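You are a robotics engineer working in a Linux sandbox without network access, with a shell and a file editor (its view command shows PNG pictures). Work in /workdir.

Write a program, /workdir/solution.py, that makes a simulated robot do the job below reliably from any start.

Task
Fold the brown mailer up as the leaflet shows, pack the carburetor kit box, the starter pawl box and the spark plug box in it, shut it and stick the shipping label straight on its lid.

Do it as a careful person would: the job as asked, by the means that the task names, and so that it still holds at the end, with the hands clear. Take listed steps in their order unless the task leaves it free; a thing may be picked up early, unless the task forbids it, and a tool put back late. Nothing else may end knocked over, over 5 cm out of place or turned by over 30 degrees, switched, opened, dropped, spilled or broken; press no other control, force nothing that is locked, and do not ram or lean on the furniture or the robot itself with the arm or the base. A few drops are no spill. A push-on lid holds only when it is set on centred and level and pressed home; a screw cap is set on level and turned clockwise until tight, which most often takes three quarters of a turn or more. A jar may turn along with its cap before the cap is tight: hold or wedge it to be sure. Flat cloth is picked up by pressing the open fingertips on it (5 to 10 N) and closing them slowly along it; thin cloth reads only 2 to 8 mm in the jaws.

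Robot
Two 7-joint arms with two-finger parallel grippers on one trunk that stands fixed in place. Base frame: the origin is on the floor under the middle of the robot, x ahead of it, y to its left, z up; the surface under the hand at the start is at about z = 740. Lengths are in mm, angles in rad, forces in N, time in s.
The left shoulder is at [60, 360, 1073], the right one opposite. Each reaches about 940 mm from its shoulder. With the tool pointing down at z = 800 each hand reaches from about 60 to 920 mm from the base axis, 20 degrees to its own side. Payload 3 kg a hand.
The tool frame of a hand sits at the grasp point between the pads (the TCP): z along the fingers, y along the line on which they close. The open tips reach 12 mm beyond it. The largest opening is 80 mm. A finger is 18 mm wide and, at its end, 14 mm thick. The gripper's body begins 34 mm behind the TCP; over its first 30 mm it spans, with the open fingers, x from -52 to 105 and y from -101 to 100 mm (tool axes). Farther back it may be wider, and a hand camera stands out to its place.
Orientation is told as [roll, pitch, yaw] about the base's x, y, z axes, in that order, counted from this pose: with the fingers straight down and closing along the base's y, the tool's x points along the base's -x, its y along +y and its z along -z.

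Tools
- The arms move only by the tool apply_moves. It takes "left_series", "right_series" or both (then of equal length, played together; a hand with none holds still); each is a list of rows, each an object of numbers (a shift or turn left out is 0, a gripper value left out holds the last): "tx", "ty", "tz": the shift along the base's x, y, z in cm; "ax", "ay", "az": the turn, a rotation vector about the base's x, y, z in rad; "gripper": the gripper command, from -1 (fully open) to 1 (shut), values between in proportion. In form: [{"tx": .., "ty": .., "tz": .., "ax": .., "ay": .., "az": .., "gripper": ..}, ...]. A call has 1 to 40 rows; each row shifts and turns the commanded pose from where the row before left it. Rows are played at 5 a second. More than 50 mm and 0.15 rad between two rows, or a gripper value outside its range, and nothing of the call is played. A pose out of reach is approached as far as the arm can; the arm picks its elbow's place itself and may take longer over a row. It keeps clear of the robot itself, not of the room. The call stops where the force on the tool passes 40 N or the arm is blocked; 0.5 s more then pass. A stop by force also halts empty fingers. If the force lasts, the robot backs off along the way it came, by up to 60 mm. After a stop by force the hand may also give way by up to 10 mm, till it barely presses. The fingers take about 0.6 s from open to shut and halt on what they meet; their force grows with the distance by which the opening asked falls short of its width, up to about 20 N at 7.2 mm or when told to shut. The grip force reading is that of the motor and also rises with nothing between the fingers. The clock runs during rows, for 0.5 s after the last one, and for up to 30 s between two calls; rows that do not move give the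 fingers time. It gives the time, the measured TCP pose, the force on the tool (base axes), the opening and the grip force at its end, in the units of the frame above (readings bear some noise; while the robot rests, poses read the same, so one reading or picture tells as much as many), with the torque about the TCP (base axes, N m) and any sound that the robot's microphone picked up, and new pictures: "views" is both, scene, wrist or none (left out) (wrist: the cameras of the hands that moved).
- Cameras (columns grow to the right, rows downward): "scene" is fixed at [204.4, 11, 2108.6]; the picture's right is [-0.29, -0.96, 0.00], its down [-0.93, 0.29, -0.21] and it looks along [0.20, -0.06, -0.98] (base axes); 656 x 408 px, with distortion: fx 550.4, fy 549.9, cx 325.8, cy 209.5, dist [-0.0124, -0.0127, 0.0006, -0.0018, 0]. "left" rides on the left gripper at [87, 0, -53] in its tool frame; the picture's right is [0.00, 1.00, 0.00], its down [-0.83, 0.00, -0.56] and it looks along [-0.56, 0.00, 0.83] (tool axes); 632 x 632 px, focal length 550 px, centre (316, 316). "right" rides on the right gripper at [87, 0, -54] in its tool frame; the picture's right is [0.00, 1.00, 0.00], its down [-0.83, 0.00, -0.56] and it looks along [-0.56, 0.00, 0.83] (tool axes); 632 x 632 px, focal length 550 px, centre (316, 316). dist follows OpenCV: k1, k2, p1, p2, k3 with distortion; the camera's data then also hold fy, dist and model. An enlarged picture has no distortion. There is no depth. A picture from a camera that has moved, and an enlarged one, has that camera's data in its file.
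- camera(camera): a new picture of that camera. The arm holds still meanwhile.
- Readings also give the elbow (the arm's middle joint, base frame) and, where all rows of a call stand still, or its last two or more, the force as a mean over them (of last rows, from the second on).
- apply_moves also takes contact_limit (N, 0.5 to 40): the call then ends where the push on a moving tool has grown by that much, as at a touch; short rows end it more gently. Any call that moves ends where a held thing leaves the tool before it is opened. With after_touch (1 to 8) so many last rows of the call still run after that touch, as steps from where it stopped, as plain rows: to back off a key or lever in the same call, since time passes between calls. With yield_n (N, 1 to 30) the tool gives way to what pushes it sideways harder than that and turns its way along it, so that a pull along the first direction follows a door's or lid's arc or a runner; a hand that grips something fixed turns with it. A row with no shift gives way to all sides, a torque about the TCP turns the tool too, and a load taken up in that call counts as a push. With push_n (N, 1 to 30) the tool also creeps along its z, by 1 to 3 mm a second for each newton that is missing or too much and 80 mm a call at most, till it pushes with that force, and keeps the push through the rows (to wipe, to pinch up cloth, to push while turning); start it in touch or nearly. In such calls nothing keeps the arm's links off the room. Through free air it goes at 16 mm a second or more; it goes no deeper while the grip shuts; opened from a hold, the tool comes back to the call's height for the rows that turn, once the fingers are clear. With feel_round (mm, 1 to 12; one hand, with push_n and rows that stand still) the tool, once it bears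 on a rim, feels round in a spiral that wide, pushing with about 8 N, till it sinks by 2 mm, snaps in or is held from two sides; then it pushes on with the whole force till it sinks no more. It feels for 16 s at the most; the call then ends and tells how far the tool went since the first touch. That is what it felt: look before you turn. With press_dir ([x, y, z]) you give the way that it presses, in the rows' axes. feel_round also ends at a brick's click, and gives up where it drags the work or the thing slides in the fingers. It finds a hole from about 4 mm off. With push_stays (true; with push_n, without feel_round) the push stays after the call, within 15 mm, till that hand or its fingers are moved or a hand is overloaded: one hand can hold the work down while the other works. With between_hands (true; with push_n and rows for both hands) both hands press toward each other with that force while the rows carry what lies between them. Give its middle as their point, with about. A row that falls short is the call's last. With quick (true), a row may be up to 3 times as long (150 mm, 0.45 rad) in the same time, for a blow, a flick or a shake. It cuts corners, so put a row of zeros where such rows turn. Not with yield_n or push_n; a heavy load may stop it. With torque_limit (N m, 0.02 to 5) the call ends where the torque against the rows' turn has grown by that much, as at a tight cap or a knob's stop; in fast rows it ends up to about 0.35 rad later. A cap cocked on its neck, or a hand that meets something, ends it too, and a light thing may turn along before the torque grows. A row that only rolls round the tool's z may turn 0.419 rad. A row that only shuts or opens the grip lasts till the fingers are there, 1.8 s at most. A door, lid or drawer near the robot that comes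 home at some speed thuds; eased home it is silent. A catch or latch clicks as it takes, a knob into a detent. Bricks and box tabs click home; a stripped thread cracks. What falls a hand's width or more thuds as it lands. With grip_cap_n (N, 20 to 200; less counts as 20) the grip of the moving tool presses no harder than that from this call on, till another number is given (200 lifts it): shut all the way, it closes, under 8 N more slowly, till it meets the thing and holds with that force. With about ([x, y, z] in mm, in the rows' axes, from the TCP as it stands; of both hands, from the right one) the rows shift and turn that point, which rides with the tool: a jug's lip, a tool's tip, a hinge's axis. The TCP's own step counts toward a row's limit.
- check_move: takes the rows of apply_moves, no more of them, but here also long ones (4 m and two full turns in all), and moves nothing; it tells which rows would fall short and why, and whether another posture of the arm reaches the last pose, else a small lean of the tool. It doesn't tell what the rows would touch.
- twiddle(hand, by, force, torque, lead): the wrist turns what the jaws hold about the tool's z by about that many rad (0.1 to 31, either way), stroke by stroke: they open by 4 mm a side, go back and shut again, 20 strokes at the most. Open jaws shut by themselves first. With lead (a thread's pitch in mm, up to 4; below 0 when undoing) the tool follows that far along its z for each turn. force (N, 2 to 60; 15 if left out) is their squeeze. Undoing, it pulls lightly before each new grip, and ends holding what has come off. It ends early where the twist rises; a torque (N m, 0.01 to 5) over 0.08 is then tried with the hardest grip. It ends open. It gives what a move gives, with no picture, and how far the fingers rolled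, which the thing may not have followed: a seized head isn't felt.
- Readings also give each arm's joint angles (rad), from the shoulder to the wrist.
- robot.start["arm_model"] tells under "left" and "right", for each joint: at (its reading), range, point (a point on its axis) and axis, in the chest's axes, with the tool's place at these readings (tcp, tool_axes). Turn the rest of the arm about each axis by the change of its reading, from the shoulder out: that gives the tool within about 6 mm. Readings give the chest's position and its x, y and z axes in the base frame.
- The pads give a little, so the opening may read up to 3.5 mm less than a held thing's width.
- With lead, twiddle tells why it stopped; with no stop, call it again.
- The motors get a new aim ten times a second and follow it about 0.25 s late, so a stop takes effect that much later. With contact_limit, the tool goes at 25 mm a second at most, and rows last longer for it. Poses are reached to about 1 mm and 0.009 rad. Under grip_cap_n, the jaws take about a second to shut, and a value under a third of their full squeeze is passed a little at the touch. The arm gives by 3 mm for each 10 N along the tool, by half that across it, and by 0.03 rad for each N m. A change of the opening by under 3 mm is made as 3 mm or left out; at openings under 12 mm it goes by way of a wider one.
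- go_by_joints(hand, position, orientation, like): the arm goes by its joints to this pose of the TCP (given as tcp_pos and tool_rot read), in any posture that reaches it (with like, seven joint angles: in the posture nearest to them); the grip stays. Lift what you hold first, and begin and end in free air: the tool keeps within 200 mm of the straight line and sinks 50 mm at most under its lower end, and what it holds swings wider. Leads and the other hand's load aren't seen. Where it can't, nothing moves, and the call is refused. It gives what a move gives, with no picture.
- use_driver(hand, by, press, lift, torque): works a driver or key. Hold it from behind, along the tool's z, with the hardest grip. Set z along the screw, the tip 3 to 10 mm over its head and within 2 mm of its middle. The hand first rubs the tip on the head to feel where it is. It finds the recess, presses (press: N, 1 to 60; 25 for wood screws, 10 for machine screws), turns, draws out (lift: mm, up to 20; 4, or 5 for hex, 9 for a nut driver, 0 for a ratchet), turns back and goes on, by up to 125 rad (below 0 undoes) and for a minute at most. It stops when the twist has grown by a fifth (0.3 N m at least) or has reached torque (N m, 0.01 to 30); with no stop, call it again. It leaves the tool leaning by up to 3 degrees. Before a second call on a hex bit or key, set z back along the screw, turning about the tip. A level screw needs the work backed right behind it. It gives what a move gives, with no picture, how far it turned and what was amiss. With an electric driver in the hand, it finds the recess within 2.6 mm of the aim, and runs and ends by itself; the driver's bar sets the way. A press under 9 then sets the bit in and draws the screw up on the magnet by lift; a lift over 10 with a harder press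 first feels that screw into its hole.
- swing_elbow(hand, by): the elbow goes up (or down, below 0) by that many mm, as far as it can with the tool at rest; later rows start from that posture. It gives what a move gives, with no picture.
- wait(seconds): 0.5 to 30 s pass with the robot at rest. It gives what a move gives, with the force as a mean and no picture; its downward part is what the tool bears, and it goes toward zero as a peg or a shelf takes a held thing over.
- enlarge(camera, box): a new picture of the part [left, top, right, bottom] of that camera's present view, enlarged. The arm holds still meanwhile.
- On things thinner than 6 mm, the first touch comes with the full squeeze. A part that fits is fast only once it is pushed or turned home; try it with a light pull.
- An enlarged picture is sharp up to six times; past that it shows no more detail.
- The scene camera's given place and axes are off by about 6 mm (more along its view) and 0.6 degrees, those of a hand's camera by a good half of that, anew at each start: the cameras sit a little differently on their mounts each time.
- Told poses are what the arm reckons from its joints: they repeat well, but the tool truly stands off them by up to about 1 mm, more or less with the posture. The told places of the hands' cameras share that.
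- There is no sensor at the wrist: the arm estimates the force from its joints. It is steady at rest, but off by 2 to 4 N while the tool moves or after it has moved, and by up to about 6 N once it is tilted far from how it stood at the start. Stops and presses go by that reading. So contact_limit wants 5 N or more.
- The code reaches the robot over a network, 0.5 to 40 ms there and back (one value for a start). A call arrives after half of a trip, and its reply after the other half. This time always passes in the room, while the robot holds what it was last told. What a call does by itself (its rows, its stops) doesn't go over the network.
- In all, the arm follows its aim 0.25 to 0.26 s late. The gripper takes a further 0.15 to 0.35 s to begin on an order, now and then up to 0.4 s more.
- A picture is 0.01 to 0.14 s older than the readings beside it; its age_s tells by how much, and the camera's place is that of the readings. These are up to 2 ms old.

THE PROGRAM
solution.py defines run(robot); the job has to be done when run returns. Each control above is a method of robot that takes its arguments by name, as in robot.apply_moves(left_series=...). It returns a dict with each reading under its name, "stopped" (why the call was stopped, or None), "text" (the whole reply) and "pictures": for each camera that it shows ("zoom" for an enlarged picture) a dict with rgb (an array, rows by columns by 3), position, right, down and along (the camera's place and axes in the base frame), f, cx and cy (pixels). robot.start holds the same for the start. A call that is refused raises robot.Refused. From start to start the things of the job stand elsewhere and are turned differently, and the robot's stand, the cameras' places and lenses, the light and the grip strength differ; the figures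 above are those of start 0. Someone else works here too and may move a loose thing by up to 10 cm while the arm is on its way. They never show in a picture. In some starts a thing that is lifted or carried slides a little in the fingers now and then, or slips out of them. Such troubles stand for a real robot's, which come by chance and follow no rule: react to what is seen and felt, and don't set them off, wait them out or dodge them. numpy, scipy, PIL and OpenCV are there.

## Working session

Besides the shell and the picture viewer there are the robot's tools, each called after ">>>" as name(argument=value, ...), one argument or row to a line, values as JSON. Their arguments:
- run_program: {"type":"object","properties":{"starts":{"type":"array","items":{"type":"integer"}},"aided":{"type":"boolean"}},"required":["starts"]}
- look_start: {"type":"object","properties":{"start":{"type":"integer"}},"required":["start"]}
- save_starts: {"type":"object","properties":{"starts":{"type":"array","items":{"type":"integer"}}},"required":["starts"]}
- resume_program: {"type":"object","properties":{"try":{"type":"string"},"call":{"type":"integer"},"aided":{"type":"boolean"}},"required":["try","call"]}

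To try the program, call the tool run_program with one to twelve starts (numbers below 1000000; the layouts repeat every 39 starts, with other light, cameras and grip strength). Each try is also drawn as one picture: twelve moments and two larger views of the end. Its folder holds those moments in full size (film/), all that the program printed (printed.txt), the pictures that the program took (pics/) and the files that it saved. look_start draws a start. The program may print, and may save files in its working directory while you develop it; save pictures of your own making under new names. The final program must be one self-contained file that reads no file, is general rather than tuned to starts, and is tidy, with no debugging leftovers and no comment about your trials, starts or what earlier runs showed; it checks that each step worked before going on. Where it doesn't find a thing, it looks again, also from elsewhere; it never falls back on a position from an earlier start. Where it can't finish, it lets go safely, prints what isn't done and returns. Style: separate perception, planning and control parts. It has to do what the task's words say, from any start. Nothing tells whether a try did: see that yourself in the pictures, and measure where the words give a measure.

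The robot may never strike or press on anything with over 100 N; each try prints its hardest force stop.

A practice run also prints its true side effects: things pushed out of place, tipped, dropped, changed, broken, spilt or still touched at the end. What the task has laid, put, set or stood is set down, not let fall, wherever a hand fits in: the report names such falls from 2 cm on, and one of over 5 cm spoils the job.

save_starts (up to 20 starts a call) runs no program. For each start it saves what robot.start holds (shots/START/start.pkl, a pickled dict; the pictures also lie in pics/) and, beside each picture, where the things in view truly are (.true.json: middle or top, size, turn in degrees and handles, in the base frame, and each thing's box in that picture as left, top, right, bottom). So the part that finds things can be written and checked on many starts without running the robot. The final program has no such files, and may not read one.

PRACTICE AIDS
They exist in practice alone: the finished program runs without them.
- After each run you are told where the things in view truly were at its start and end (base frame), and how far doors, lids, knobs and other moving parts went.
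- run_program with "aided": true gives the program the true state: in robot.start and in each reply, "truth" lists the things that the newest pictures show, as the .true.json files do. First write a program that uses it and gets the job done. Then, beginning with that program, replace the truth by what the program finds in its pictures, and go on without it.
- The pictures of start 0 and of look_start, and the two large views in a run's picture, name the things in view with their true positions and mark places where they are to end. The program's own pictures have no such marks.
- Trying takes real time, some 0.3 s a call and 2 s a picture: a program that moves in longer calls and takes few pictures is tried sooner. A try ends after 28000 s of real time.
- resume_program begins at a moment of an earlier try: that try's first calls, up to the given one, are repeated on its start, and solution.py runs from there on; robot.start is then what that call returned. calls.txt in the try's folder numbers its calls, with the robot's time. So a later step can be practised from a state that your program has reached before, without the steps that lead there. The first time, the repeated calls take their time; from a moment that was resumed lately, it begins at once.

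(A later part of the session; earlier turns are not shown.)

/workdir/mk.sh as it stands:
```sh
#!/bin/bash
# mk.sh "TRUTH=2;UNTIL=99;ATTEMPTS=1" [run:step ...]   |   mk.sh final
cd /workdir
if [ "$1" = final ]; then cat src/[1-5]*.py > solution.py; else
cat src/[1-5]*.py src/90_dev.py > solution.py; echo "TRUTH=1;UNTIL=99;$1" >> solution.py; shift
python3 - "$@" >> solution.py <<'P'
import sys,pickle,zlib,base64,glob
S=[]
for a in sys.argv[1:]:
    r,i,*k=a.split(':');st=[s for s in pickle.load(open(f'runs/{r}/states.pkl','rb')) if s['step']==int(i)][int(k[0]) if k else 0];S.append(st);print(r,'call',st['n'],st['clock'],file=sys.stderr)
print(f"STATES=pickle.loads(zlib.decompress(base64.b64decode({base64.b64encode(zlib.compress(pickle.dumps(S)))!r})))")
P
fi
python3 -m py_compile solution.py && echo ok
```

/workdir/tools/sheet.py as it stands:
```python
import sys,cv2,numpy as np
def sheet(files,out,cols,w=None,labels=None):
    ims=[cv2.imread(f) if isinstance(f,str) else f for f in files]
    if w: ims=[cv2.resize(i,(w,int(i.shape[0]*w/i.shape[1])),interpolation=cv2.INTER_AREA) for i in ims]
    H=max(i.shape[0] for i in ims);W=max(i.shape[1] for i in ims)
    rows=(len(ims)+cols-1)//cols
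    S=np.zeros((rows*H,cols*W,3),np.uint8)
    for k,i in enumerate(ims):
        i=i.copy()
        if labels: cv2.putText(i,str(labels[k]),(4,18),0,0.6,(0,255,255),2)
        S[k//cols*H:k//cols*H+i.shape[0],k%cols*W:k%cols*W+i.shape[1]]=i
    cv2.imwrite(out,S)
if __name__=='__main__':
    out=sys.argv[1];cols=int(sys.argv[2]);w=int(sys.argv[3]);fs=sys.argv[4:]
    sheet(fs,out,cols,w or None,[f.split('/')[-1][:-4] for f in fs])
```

```bash
cd /workdir && cat src/40_control.py src/28_eyes.py src/25_things.py; cat tools/dump.py tools/ed.py
```

```text
# ======================================================================================
# Control
# ======================================================================================

DOWNWARD = {"press_dir": [0, 0, -1]}


class Dropped(Failed):
    """What a hand carried has left its fingers."""


class Arms:
    """Moves the hands through poses and keeps the newest readings."""

    def __init__(self, robot):
        self.robot = robot
        self.readings = dict(robot.start)
        chest = vec(*robot.start["chest position"])
        self.kinematics = {hand: Kinematics(robot.start["arm_model"][hand], hand, chest) for hand in HANDS}
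        self.aim = {hand: self.pose(hand) for hand in HANDS}

    def call(self, control, **arguments):
        reply = getattr(self.robot, control)(**arguments)
        self.readings.update(reply)
        return reply

    def pose(self, hand):
        axes = Rotation.from_euler("xyz", self.readings[f"{hand}_tool_rot"]).as_matrix() @ FINGERS_DOWN
        return Pose.from_axes(hand, self.readings[f"{hand}_tcp_pos"], axes, self.width(hand))

    def width(self, hand):
        return self.readings[f"{hand}_grip_width"]

    def force(self, hand):
        return vec(*self.readings[f"{hand}_wrist_force"])

    def joints(self, hand):
        return vec(*self.readings[f"{hand}_joint angles"])

    def wait(self, seconds):
        self.call("wait", seconds=seconds)

    def resume_from_measured(self, hand):
        self.aim[hand] = self.pose(hand).grip(self.aim[hand].width)

    def _rows(self, paths, step, turn):
        """The poses of each hand, row by row, beginning with the present ones."""
        rows = {hand: [self.aim[hand]] for hand in paths}
        for index in range(max(map(len, paths.values()))):
            legs = {hand: (rows[hand][-1], path[min(index, len(path) - 1)]) for hand, path in paths.items()}
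            count = max(1, *(int(np.ceil(share - 1e-6)) for start, end in legs.values() for share in (
                np.linalg.norm(end.p - start.p) / step,
                np.linalg.norm([end.yaw - start.yaw, *(end.lean - start.lean)]) / turn)))
            for hand, (start, end) in legs.items():
                rows[hand] += [start.toward(end, (row + 1) / count) for row in range(count)]
        return rows

    @staticmethod
    def _series(poses):
        return [dict(zip(("tx", "ty", "tz", "ax", "ay", "az", "gripper"), map(float, (
            *(end.p - start.p) / 10, *Rotation.from_matrix(end.axes @ start.axes.T).as_rotvec(),
            np.clip(1 - end.width / 40, -1, 1))))) for start, end in zip(poses, poses[1:])]

    def move(self, paths, step=40, turn=8, carrying=False, **options):
        """Play a list of poses for each given hand; returns the last reply.

        A stop raises Failed, unless it is the touch that `contact_limit` asks for.
        """
        rows = self._rows(paths, step, turn)
        while True:
            played = {hand: poses[:41] for hand, poses in rows.items()}
            reply = self.call("apply_moves", **{f"{hand}_series": self._series(poses)
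                                                for hand, poses in played.items()}, **options)
            stop = reply["stopped"] or ""
            short = "out of reach" in reply["text"]
            for hand, poses in played.items():
                self.aim[hand] = poses[-1]
                if stop or short or "push_n" in options:
                    self.resume_from_measured(hand)
            if "left the tool" in stop:
                if carrying:
                    raise Dropped(stop)
                done = int(stop.split("row ")[1].split()[0])
                return self.move({hand: poses[min(done, len(poses) - 1):] for hand, poses in rows.items()},
                                 step, turn, **options)
            if stop and "contact_limit" not in options:
                raise Failed(stop)
            if short and any(np.linalg.norm(self.aim[hand].p - played[hand][-1].p) > 12 for hand in rows):
                raise Failed("a pose is out of reach")
            rows = {hand: poses[40:] for hand, poses in rows.items()}
            if stop or any(len(poses) < 2 for poses in rows.values()):
                return reply

    def go(self, hand, *poses, **options):
        return self.move({hand: poses}, **options)

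    def grip(self, hand, width, rows=4, **options):
        return self.go(hand, *[self.aim[hand].grip(width)] * rows, **options)

    def lift(self, hand, height):
        self.go(hand, self.aim[hand] + 12 * Z, self.aim[hand] + height * Z, step=30)
        self.resume_from_measured(hand)

    def hold_down(self, hand, force, rows=12):
        """Press straight down from close above, and keep pressing while the other hand works."""
        options = dict(push_n=force, push_stays=True, **DOWNWARD)
        self.go(hand, *[self.aim[hand]] * rows, **options)
        self.go(hand, *[self.aim[hand] + self.force(hand) * vec(0.35, 0.35, 0)] * 4, **options)
        if self.force(hand)[2] < force / 2:
            raise Failed(f"the {hand} hand finds nothing to press on")

    def _by_joints(self, hand, pose, joints):
        angles = Rotation.from_matrix(pose.axes @ FINGERS_DOWN).as_euler("xyz")
        try:
            reply = self.call("go_by_joints", hand=hand, position=pose.p.tolist(),
                              orientation=angles.tolist(), like=joints.tolist())
        except self.robot.Refused:
            return False
        self.aim[hand] = pose.grip(self.aim[hand].width)
        if reply["stopped"]:
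            self.resume_from_measured(hand)
            raise Failed(reply["stopped"])
        return True

    def unfold(self, hand, pose, swivel=45):
        """Go from any posture to a pose high in free air, with the elbow out."""
        joints = self.kinematics[hand].posture(pose, swivel)
        for share in (0.5, 1.0):
            if self._by_joints(hand, pose, joints):
                break
            self.go(hand, self.aim[hand].toward(pose, share))
        else:
            self._by_joints(hand, pose, joints)

    def travel(self, hand, *path, swivel=45, ready_for=None):
        """Go through free air along the poses, into a posture that suits the last one or `ready_for`."""
        if abs(path[-1].width - self.aim[hand].width) > 0.5:
            self.grip(hand, path[-1].width, 1)
        poses = [self.aim[hand]]
        for end in path:
            start = poses[-1]
            count = int(max(6, np.linalg.norm(end.p - start.p) / 15, abs(end.yaw - start.yaw) / 6))
            poses += [start.toward(end, (index + 1) / count) for index in range(count)]
        arm = self.kinematics[hand]
        goal = arm.reach(arm.posture(ready_for or path[-1], swivel), path[-1])
        for pose, joints in arm.route(self.joints(hand), poses, goal):
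            if not self._by_joints(hand, pose, joints):
                self.go(hand, pose.grip(self.aim[hand].width))


class Eyes:
    """Takes pictures, and knows each camera's colour cast and mounting error."""

    def __init__(self, arms):
        self.arms = arms
        self.errors = {camera: np.zeros(6) for camera in CAMERA_SPREAD}
        self.tones = {}
        self.overview = None

    def _view(self, camera, picture):
        mount = np.eye(3) if camera == "scene" else self.arms.pose(camera).axes
        view = View(camera, picture, mount, robot_spheres(self.arms))
        if camera not in self.tones:
            self.tones[camera] = table_tone(view).astype(np.float32)
        view.tone -= self.tones[camera]
        view.correct(self.errors[camera])
        return view

    def take(self, camera):
        view = self._view(camera, self.arms.call("camera", camera=camera)["pictures"][camera])
        if camera == "scene":
            self.overview = view
        return view

    def close_up(self, points, margin=50):
        """The part of the scene camera's view around some points, enlarged."""
        pixels = self.overview.project(np.concatenate([points + margin * way for way in (X, -X, Y, -Y)]))
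        size = np.array(self.overview.clear.shape[::-1])
        low = np.clip(pixels.min(0), 0, size - 40)
        box = [int(edge) for edge in (*low, *np.clip(pixels.max(0), low + 40, size))]
        return self._view("scene", self.arms.call("enlarge", camera="scene", box=box)["pictures"]["zoom"])

    def around(self, mailer):
        return [self.close_up(mailer.corners), self.take("left"), self.take("right")]

    def calibrate(self, views, blank):
        """Fit the cameras' errors to views of the flat blank; returns the blank, or None."""
        errors = dict(self.errors)
        blank, found = fit_outline(views, blank, {}, errors, (25, 12, 6, 3, 3))
        if found < 0.7:
            return None
        self.errors = errors
        return blank


def box_pixels(view, name):
    """Where the picture has the colour of the named box."""
    red, green, blue = np.moveaxis(view.tone, -1, 0)
    match = {"carburetor kit box": (red - green < -0.2) & (green - blue < -0.28) & (blue > -1.5),
             "starter pawl box": (red - green > 0.4) & (red - 2 * green + blue > 0.3) & (red > -1.5),
             "spark plug box": (green - blue > 0.55) & (2 * green - red - blue > 0.42) & (red > -1.2)}[name]
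    return cv2.morphologyEx(match.astype(np.uint8), cv2.MORPH_CLOSE, np.ones((3, 3)))


def fit_box(view, contour, name, floor):
    """The box whose outline best fits a contour, on whichever face it lies, and the misfit in mm."""
    compass = np.array([(cos(angle), sin(angle)) for angle in range(0, 360, 12)]).T
    extents = (contour @ compass).max(0) + 0.5
    (x, y), sides, yaw = cv2.minAreaRect(view.ground(contour, floor + 12)[:, :2].astype(np.float32))
    scale = view.focal[0] / view.depth(vec(x, y, floor))
    length, width, height = BOX_SIZES[name]
    fits = []
    for size, unlikely in (((length, width, height), 0), ((length, height, width), 0.7),
                           ((width, height, length), 0.7)):
        fit = least_squares(
            lambda place: ((view.project(Box(*place, size, floor).corners) @ compass).max(0) - extents) / scale,
            (x, y, yaw + 90 * (sides[1] > sides[0])), loss="soft_l1", max_nfev=12)
        fits.append((Box(*fit.x, size, floor), abs(fit.fun).mean() + unlikely))
    return min(fits, key=lambda fit: fit[1])


def find_box(views, name, edge, floor=TABLE, tolerance=1.5):
    """The named box from the view that shows it best; None if no view shows it well."""
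    sightings = []
    for view in views:
        for contour in cv2.findContours(box_pixels(view, name), cv2.RETR_EXTERNAL, cv2.CHAIN_APPROX_SIMPLE)[0]:
            contour = cv2.convexHull(contour)[:, 0].astype(float)
            on_table = view.ground(contour, floor + 12)[:, :2].astype(np.float32)
            x, y = on_table.mean(0)
            if 700 < cv2.contourArea(on_table) < 9000 and edge < x < edge + 620 and abs(y) < 600:
                box, misfit = fit_box(view, contour, name, floor)
                pixel = view.depth(box.corners[0]) / view.focal[0]
                hidden = view.sample(view.clear, view.project(box.corners)[None]).min() < 0.9
                if misfit < tolerance + pixel and not (hidden and box.size != BOX_SIZES[name]):
                    sightings.append((misfit + pixel / 2 + 2 * hidden, box))
    return min(sightings, key=lambda sighting: sighting[0])[1] if sightings else None


def label_rim(inset):
    """A template that is 1 just inside the label's edge and -1 just outside."""
    return [(LABEL + np.sign(LABEL) * grow, weight) for grow, weight in ((inset, -1), (0, 1), (-inset, 0))]


def refine_label(views, images, guess, reach, turn):
    """The label near a guess, in images where it is lighter than what is around it; or None."""
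    frame, score = guess, 0
    for cell, span, yaws in ((2.0, reach, np.arange(-turn, turn + 1, 3)), (0.7, 4, np.arange(-2.5, 2.6, 0.5))):
        xs, ys = (np.arange(middle - span - 72, middle + span + 72, cell) for middle in frame.origin[:2])
        evidence = merged_map(views, images, xs, ys, guess.origin[2])
        x, y, yaw, score = best_match(evidence, label_rim(2 * cell + 1.5), xs, ys, frame.yaw + yaws)
        frame = Frame((x, y), yaw, height=guess.origin[2])
    return frame if score > 0.2 else None


def lightness(view):
    return np.clip(view.tone[..., 1] / 0.4, -1.5, 1.5)


def find_label(views):
    """The label on its dark feeder; its frame's v points from the free end to the feeder."""
    xs, ys = np.arange(280, 1000, 4.0), np.arange(-680, 100, 4.0)
    images = [lightness(view) for view in views]
    evidence = merged_map(views, images, xs, ys, FEEDER_TOP)
    x, y, yaw, score = best_match(evidence, [(FEEDER, -1), (LABEL, 1)], xs, ys, range(-180, 180, 8))
    if score < 0.55:
        return None
    return refine_label(views, images, Frame((x, y), yaw, height=FEEDER_TOP), 15, 15)
import sys,pickle,glob,json;sys.path.insert(0,'/workdir');sys.path.insert(0,'/workdir/tools')
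exec(''.join(open(f).read() for f in sorted(glob.glob('/workdir/src/[1-5]*.py'))+['/workdir/src/90_dev.py']).replace('def run(','def run_('))
from sheet import sheet
def load(r):return pickle.load(open(f'/workdir/runs/{r}/dump.pkl','rb'))
def mkview(raw,D,errors=None):
    cam,p,mount,sph=raw;rgb=cv2.imdecode(p['rgb'],1)[...,::-1];v=View(cam,{**p,'rgb':rgb},mount,sph);v.tone-=D['tones'][cam];v.rgb=rgb;v.correct((errors or D['errors'])[cam]);return v
def overlay(v,*ms,w=None):
    im=np.ascontiguousarray(v.rgb[...,::-1]*(.6+.4*v.clear[...,None])).astype(np.uint8)
    for m,c in zip(ms,((0,255,0),(0,0,255),(255,0,0))):
        for P in (m.polygons().values() if m else []):
            if v.depth(P).min()>10:cv2.polylines(im,[np.round(v.project(P)*16).astype(np.int32)],True,c,1,cv2.LINE_AA,4)
    return cv2.resize(im,None,fx=w/max(im.shape),fy=w/max(im.shape),interpolation=cv2.INTER_AREA) if w else im
import glob
def sub(a,b,f=None):
    fs=[g for g in ([f] if f else sorted(glob.glob('/workdir/src/*.py'))) if a in open(g).read()]
    assert len(fs)==1 and open(fs[0]).read().count(a)==1,(a[:70],fs)
    s=open(fs[0]).read();open(fs[0],'w').write(s.replace(a,b))
def between(a,z,b):
    """replace from a up to (not including) z"""
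    fs=[g for g in sorted(glob.glob('/workdir/src/*.py')) if a in open(g).read()];assert len(fs)==1,(a,fs)
    s=open(fs[0]).read();assert s.count(a)==1,a;i=s.index(a);j=s.index(z,i+1) if z else len(s);open(fs[0],'w').write(s[:i]+b+s[j:])
```

```bash
cd /workdir && cat src/20_perception.py; ./mk.sh "TRUTH=2;ATTEMPTS=1"; nproc
```

```text
# ======================================================================================
# Perception
# ======================================================================================

CARD_WARMTH = 0.44                       # log(red / blue) of the card, over that of the grey table


def robot_spheres(arms):
    """Spheres (x, y, z, radius) that cover both arms."""
    spheres = []
    for hand in HANDS:
        pose = arms.pose(hand)
        tool = [(0, side * (pose.width / 2 + out), z, radius) for side in (-1, 1)
                for out, z, radius in ((7, 6, 14), (7, -8, 15), (12, -24, 19))]
        tool += [(0, y, z, 29) for y in range(-88, 89, 22) for z in (-52, -85)]
        tool += [(x, 0, -70, 28) for x in (-36, 45, 90)] + [(0, 0, z, 54) for z in range(-135, -270, -40)]
        spheres += [(*pose.p + pose.axes @ sphere[:3], sphere[3]) for sphere in tool]
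        joints = arms.kinematics[hand].forward(arms.joints(hand))[2]
        links = [joints[0] - 330 * Z, joints[0], joints[3], joints[4], pose.drawn_back(215).p]
        for start, end in zip(links, links[1:]):
            spheres += [(*point, 95) for point in np.linspace(start, end, 7)]
    return np.array(spheres)


class View:
    """A picture with its camera. `mount` holds the axes in which the camera's error is constant."""

    def __init__(self, camera, picture, mount, spheres):
        self.camera, self.mount = camera, mount
        self.told = (np.array(picture["position"]),
                     np.array([picture["right"], picture["down"], picture["along"]]))
        self.position, self.axes = self.told
        self.focal = vec(picture["f"], picture.get("fy", picture["f"]))
        self.centre = vec(picture["cx"], picture["cy"]) - 0.5
        self.distortion = picture.get("dist")
        self.tone = np.log(cv2.GaussianBlur(picture["rgb"].astype(np.float32), (0, 0), 0.7) + 4)
        self.clear = np.ones(self.tone.shape[:2], np.float32)
        depths = self.depth(spheres[:, :3])
        for pixel, depth, radius in zip(self.project(spheres[:, :3]), depths, spheres[:, 3]):
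            if depth > 1.2 * radius and abs(pixel).max() < 4000:
                size = radius * self.focal[0] / np.sqrt(depth ** 2 - radius ** 2)
                cv2.circle(self.clear, tuple(map(int, pixel)), int(size), 0, -1)

    def correct(self, error):
        """Shift the camera by error[:3] and turn it by error[3:]."""
        turn = Rotation.from_rotvec(self.mount @ np.radians(error[3:])).as_matrix()
        self.position, self.axes = self.told[0] + self.mount @ error[:3], self.told[1] @ turn.T

    def depth(self, points):
        return (points - self.position) @ self.axes[2]

    def project(self, points):
        local = (points - self.position) @ self.axes.T
        plane = local[..., :2] / np.maximum(local[..., 2:], 1)
        if self.distortion is not None:
            k1, k2, p1, p2, k3 = self.distortion
            square = np.minimum((plane ** 2).sum(-1, keepdims=True), 2)
            plane = (plane * (1 + square * (k1 + square * (k2 + square * k3)))
                     + 2 * plane * (plane @ (p2, p1))[..., None] + square * (p2, p1))
        return self.centre + self.focal * plane

    def ground(self, pixels, height):
        """Where the rays through the pixels meet a level plane."""
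        rays = np.insert((pixels - self.centre) / self.focal, 2, 1, -1) @ self.axes
        return self.position + rays * (height - self.position[2]) / np.minimum(rays[..., 2:], -1e-3)

    @staticmethod
    def sample(image, pixels):
        return cv2.remap(image, pixels.astype(np.float32), None, cv2.INTER_LINEAR)

    def from_above(self, image, xs, ys, height=TABLE):
        """The image as a map of a level plane; rows go along x and columns along y."""
        return self.sample(image, self.project(np.stack(np.broadcast_arrays(xs[:, None], ys, height), -1)))

    def card(self):
        """1 where the picture has the card's colour; 0 for grey things and for stronger colours."""
        warmth = (self.tone[..., 0] - self.tone[..., 2]) / CARD_WARMTH
        return np.clip(np.minimum(warmth, 2 * (2.4 - warmth)), 0, 1)


def table_tone(view):
    """The log colour of the table in this view: the least warm of the large bright areas."""
    xs, ys = np.arange(330, 800, 5.0), np.arange(-540, 540, 5.0)
    tones = view.from_above(view.tone, xs, ys)[view.from_above(view.clear, xs, ys) > 0.9]
    tones = tones[tones[:, 1] > 4.4]
    if len(tones) < 100:
        return vec(5.15, 5.1, 5.03)
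    warmth = tones[:, 0] - tones[:, 2]
    return np.median(tones[abs(warmth - np.percentile(warmth, 10)) < 0.15], 0)


def best_match(evidence, template, xs, ys, yaws):
    """The (x, y, yaw, score) at which weighted polygons lie best on a map of evidence."""
    cell = xs[1] - xs[0]
    half = int(max(np.linalg.norm(outline, axis=1).max() for outline, _ in template) / cell) + 1
    padded = cv2.copyMakeBorder(evidence, half, half, half, half, cv2.BORDER_CONSTANT, value=0)
    matches = []
    for yaw in yaws:
        kernel = np.zeros((2 * half + 1, 2 * half + 1), np.float32)
        for outline, weight in template:
            corners = Frame((0, 0), yaw).outline(outline)[:, ::-1] / cell + half
            cv2.fillConvexPoly(kernel, np.round(corners * 16).astype(np.int32), weight, shift=4)
        _, score, _, (column, row) = cv2.minMaxLoc(cv2.matchTemplate(padded, kernel, cv2.TM_CCORR))
        matches.append((xs[row], ys[column], yaw, score / abs(kernel).sum()))
    return max(matches, key=lambda match: match[3])


def merged_map(views, images, xs, ys, height=TABLE):
    """The mean from above of one image per view, over the views in which each spot is in sight."""
    total = sum(view.from_above(image * view.clear, xs, ys, height) for view, image in zip(views, images))
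    return total / np.maximum(sum(view.from_above(view.clear, xs, ys, height) for view in views), 1)


def find_blank(views):
    """The flat blank, wherever it lies, to within a few mm; None if it is not in sight."""
    xs, ys = np.arange(100, 1000, 5.0), np.arange(-560, 560, 5.0)
    evidence = merged_map(views, [2 * view.card - 1 for view in views], xs, ys)
    centre = vec(0, 60)
    template = [((panel.outline - centre) * 1.1, -0.5) for panel in PANELS.values()]
    template += [(panel.outline - centre, 1) for panel in PANELS.values()]
    yaw = best_match(evidence, template, xs, ys, range(-180, 180, 8))[2]
    x, y, yaw, score = best_match(evidence, template, xs, ys, range(yaw - 6, yaw + 7, 2))
    return Mailer.flat(*Frame((x, y), yaw).point(*-centre)[:2], yaw) if score > 0.35 else None


def find_table_edge(views):
    """The x of the table's front edge: the farthest straight step that the cameras agree on."""
    xs, ys = np.arange(205, 520, 2.0), np.arange(-560, 560, 4.0)
    lengths = {}
    for view in views:
        usable = view.from_above(view.clear * (view.card < 0.5), xs, ys) > 0.9
        tone = view.from_above(view.tone, xs, ys)
        steps = np.clip(tone[3:] - tone[:-3], -0.08, 0.08) * (usable[3:] & usable[:-3])[..., None]
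        strength = np.maximum(np.linalg.norm(cv2.blur(steps, (15, 1)), axis=2) - 0.03, 0).sum(1)
        lengths.setdefault(view.camera, []).append(cv2.dilate(strength[:, None], np.ones((3, 1)))[:, 0])
    support = np.sum([np.sqrt(np.max(found, 0)) for found in lengths.values()], 0)
    last = np.flatnonzero(support > 0.7 * support.max())[-1]
    first = max(last - 6, 0)
    return float(xs[first + np.argmax(support[first:last + 1])] + 4)


def outline_samples():
    """Points along the outline of every panel: the panel's index, the point, and the edge's way."""
    samples = []
    for index, panel in enumerate(PANELS.values()):
        for start, end in zip(panel.outline, np.roll(panel.outline, -1, 0)):
            count = int(np.linalg.norm(end - start) / 8)
            samples += [(index, start + (end - start) * (k + 0.5) / count, unit(end - start))
                        for k in range(count)]
    return [np.array(column) for column in zip(*samples)]


EDGE_PANEL, EDGE_POINT, EDGE_WAY = outline_samples()


def edge_points(mailer):
    """The outline samples in the base frame, with their edges' ways and their panels' normals."""
    turns, shifts = (np.array(part)[EDGE_PANEL] for part in zip(*mailer.placements().values()))
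    return (np.einsum("nij,nj->ni", turns[..., :2], EDGE_POINT) + shifts,
            np.einsum("nij,nj->ni", turns[..., :2], EDGE_WAY), turns[..., 2])


def draw_mailer(view, mailer, shrink=1):
    mask = np.zeros(view.clear[::shrink, ::shrink].shape, np.float32)
    for polygon in mailer.polygons().values():
        if view.depth(polygon).min() > 10:
            cv2.fillConvexPoly(mask, np.round(view.project(polygon) * 16 / shrink).astype(np.int32), 1, shift=4)
    return mask


class Matches(NamedTuple):
    """Outline samples, and where a view shows their edges."""

    index: np.ndarray
    face: np.ndarray
    pixel: np.ndarray
    across: np.ndarray
    expected: int


def match_outline(view, mailer, reach):
    """Look for the mailer's silhouette within `reach` mm of where it is expected."""
    points, ways, normals = edge_points(mailer)
    pixels = view.project(points)
    scale = view.focal[0] / np.maximum(view.depth(points), 1)[:, None]
    along = view.project(points + ways) - pixels
    across = along[:, ::-1] * (1, -1) / (np.linalg.norm(along, axis=1, keepdims=True) + 1e-9) * scale
    sides = view.sample(draw_mailer(view, mailer), pixels[:, None] + across[:, None] * [[-4], [4]])
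    outward = sides[:, 0] - sides[:, 1]
    across *= np.sign(outward)[:, None]
    face = np.sign(((view.project(points + normals) - pixels) * across).sum(1)) * CARD / 2
    pixels = view.project(points + normals * face[:, None])

    offsets = np.arange(-reach - 2, reach + 2.1, 0.5)
    lines = pixels[:, None] + across[:, None] * offsets[:, None]
    in_sight = ((abs(outward) > 0.9) & (view.sample(view.clear, lines).min(1) > 0.9)
                & (scale[:, 0] > 0.6) & (scale[:, 0] < 12))
    profile = np.mean([view.sample(view.card, lines + along[:, None] * shift) for shift in (-2, 0, 2)], 0)
    drop = cv2.filter2D(profile, -1, vec(1, 1, 1, 1, 0, -1, -1, -1, -1)[None] / 4)
    best = 4 + np.argmax((drop * (1 - 0.4 * (offsets / reach) ** 2))[:, 4:-4], 1)
    before, peak, after = (drop[np.arange(len(best)), best + step] for step in (-1, 0, 1))
    offset = offsets[best] + np.clip(0.25 * (after - before) / np.maximum(2 * peak - before - after, 1e-3), -0.5, 0.5)
    index = np.flatnonzero(in_sight & (peak > 0.35))
    return Matches(index, face[index], (pixels + across * offset[:, None])[index],
                   (across / scale ** 2)[index], int(in_sight.sum()))


CAMERA_SPREAD = {"scene": vec(6, 6, 9, 0.6, 0.6, 0.6),
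                 "left": vec(3.5, 3.5, 3.5, 0.4, 0.4, 0.4),
                 "right": vec(3.5, 3.5, 3.5, 0.4, 0.4, 0.4)}


def fit_outline(views, mailer, spread, camera_errors=None, reaches=(9, 5, 3)):
    """Move the mailer, and the creases named in `spread`, till its outline lies on the pictures.

    With `camera_errors` given, the errors of those cameras are fitted too, in place.
    Returns the mailer and the share of the expected outline that was found.
    """
    creases, cameras = list(spread), list(camera_errors or ())
    sigma = np.concatenate([(8, 8, 4), list(spread.values()), *(CAMERA_SPREAD[name] for name in cameras)])
    prior = np.concatenate([mailer[:3], [mailer.folds[name] for name in creases], np.zeros(6 * len(cameras))])

    def unpack(values):
        for name, error in zip(cameras, values[3 + len(creases):].reshape(-1, 6)):
            camera_errors[name] = error
        for view in views:
            if view.camera in cameras:
                view.correct(camera_errors[view.camera])
        return Mailer(*values[:3], mailer.folds).folded(dict(zip(creases, values[3:])))

    def misses(values):
        points, _, normals = edge_points(unpack(values))
        return np.concatenate([
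            ((view.project(points[m.index] + normals[m.index] * m.face[:, None]) - m.pixel) * m.across).sum(1)
            for view, m in zip(views, matches)])

    values = prior.copy()
    for reach in reaches:
        matches = [match_outline(view, unpack(values), reach) for view in views]
        miss = misses(values)
        jacobian = np.array([(misses(values + step) - miss) / 0.01 for step in np.diag(sigma * 0.01)]).T
        change = np.zeros(len(values))
        for tolerance in (reach, reach / 2, reach / 4, reach / 4):
            weight = 0.3 / (1 + ((miss + jacobian @ change) / tolerance) ** 2) ** 2
            change = np.linalg.solve((jacobian.T * weight) @ jacobian + np.eye(len(values)),
                                     (prior - values) / sigma - (jacobian.T * weight) @ miss)
        values = values + change * sigma
    found = np.sum(abs(misses(values)) < 2)
    return unpack(values), found / max(sum(m.expected for m in matches), 30)
ok
2
```

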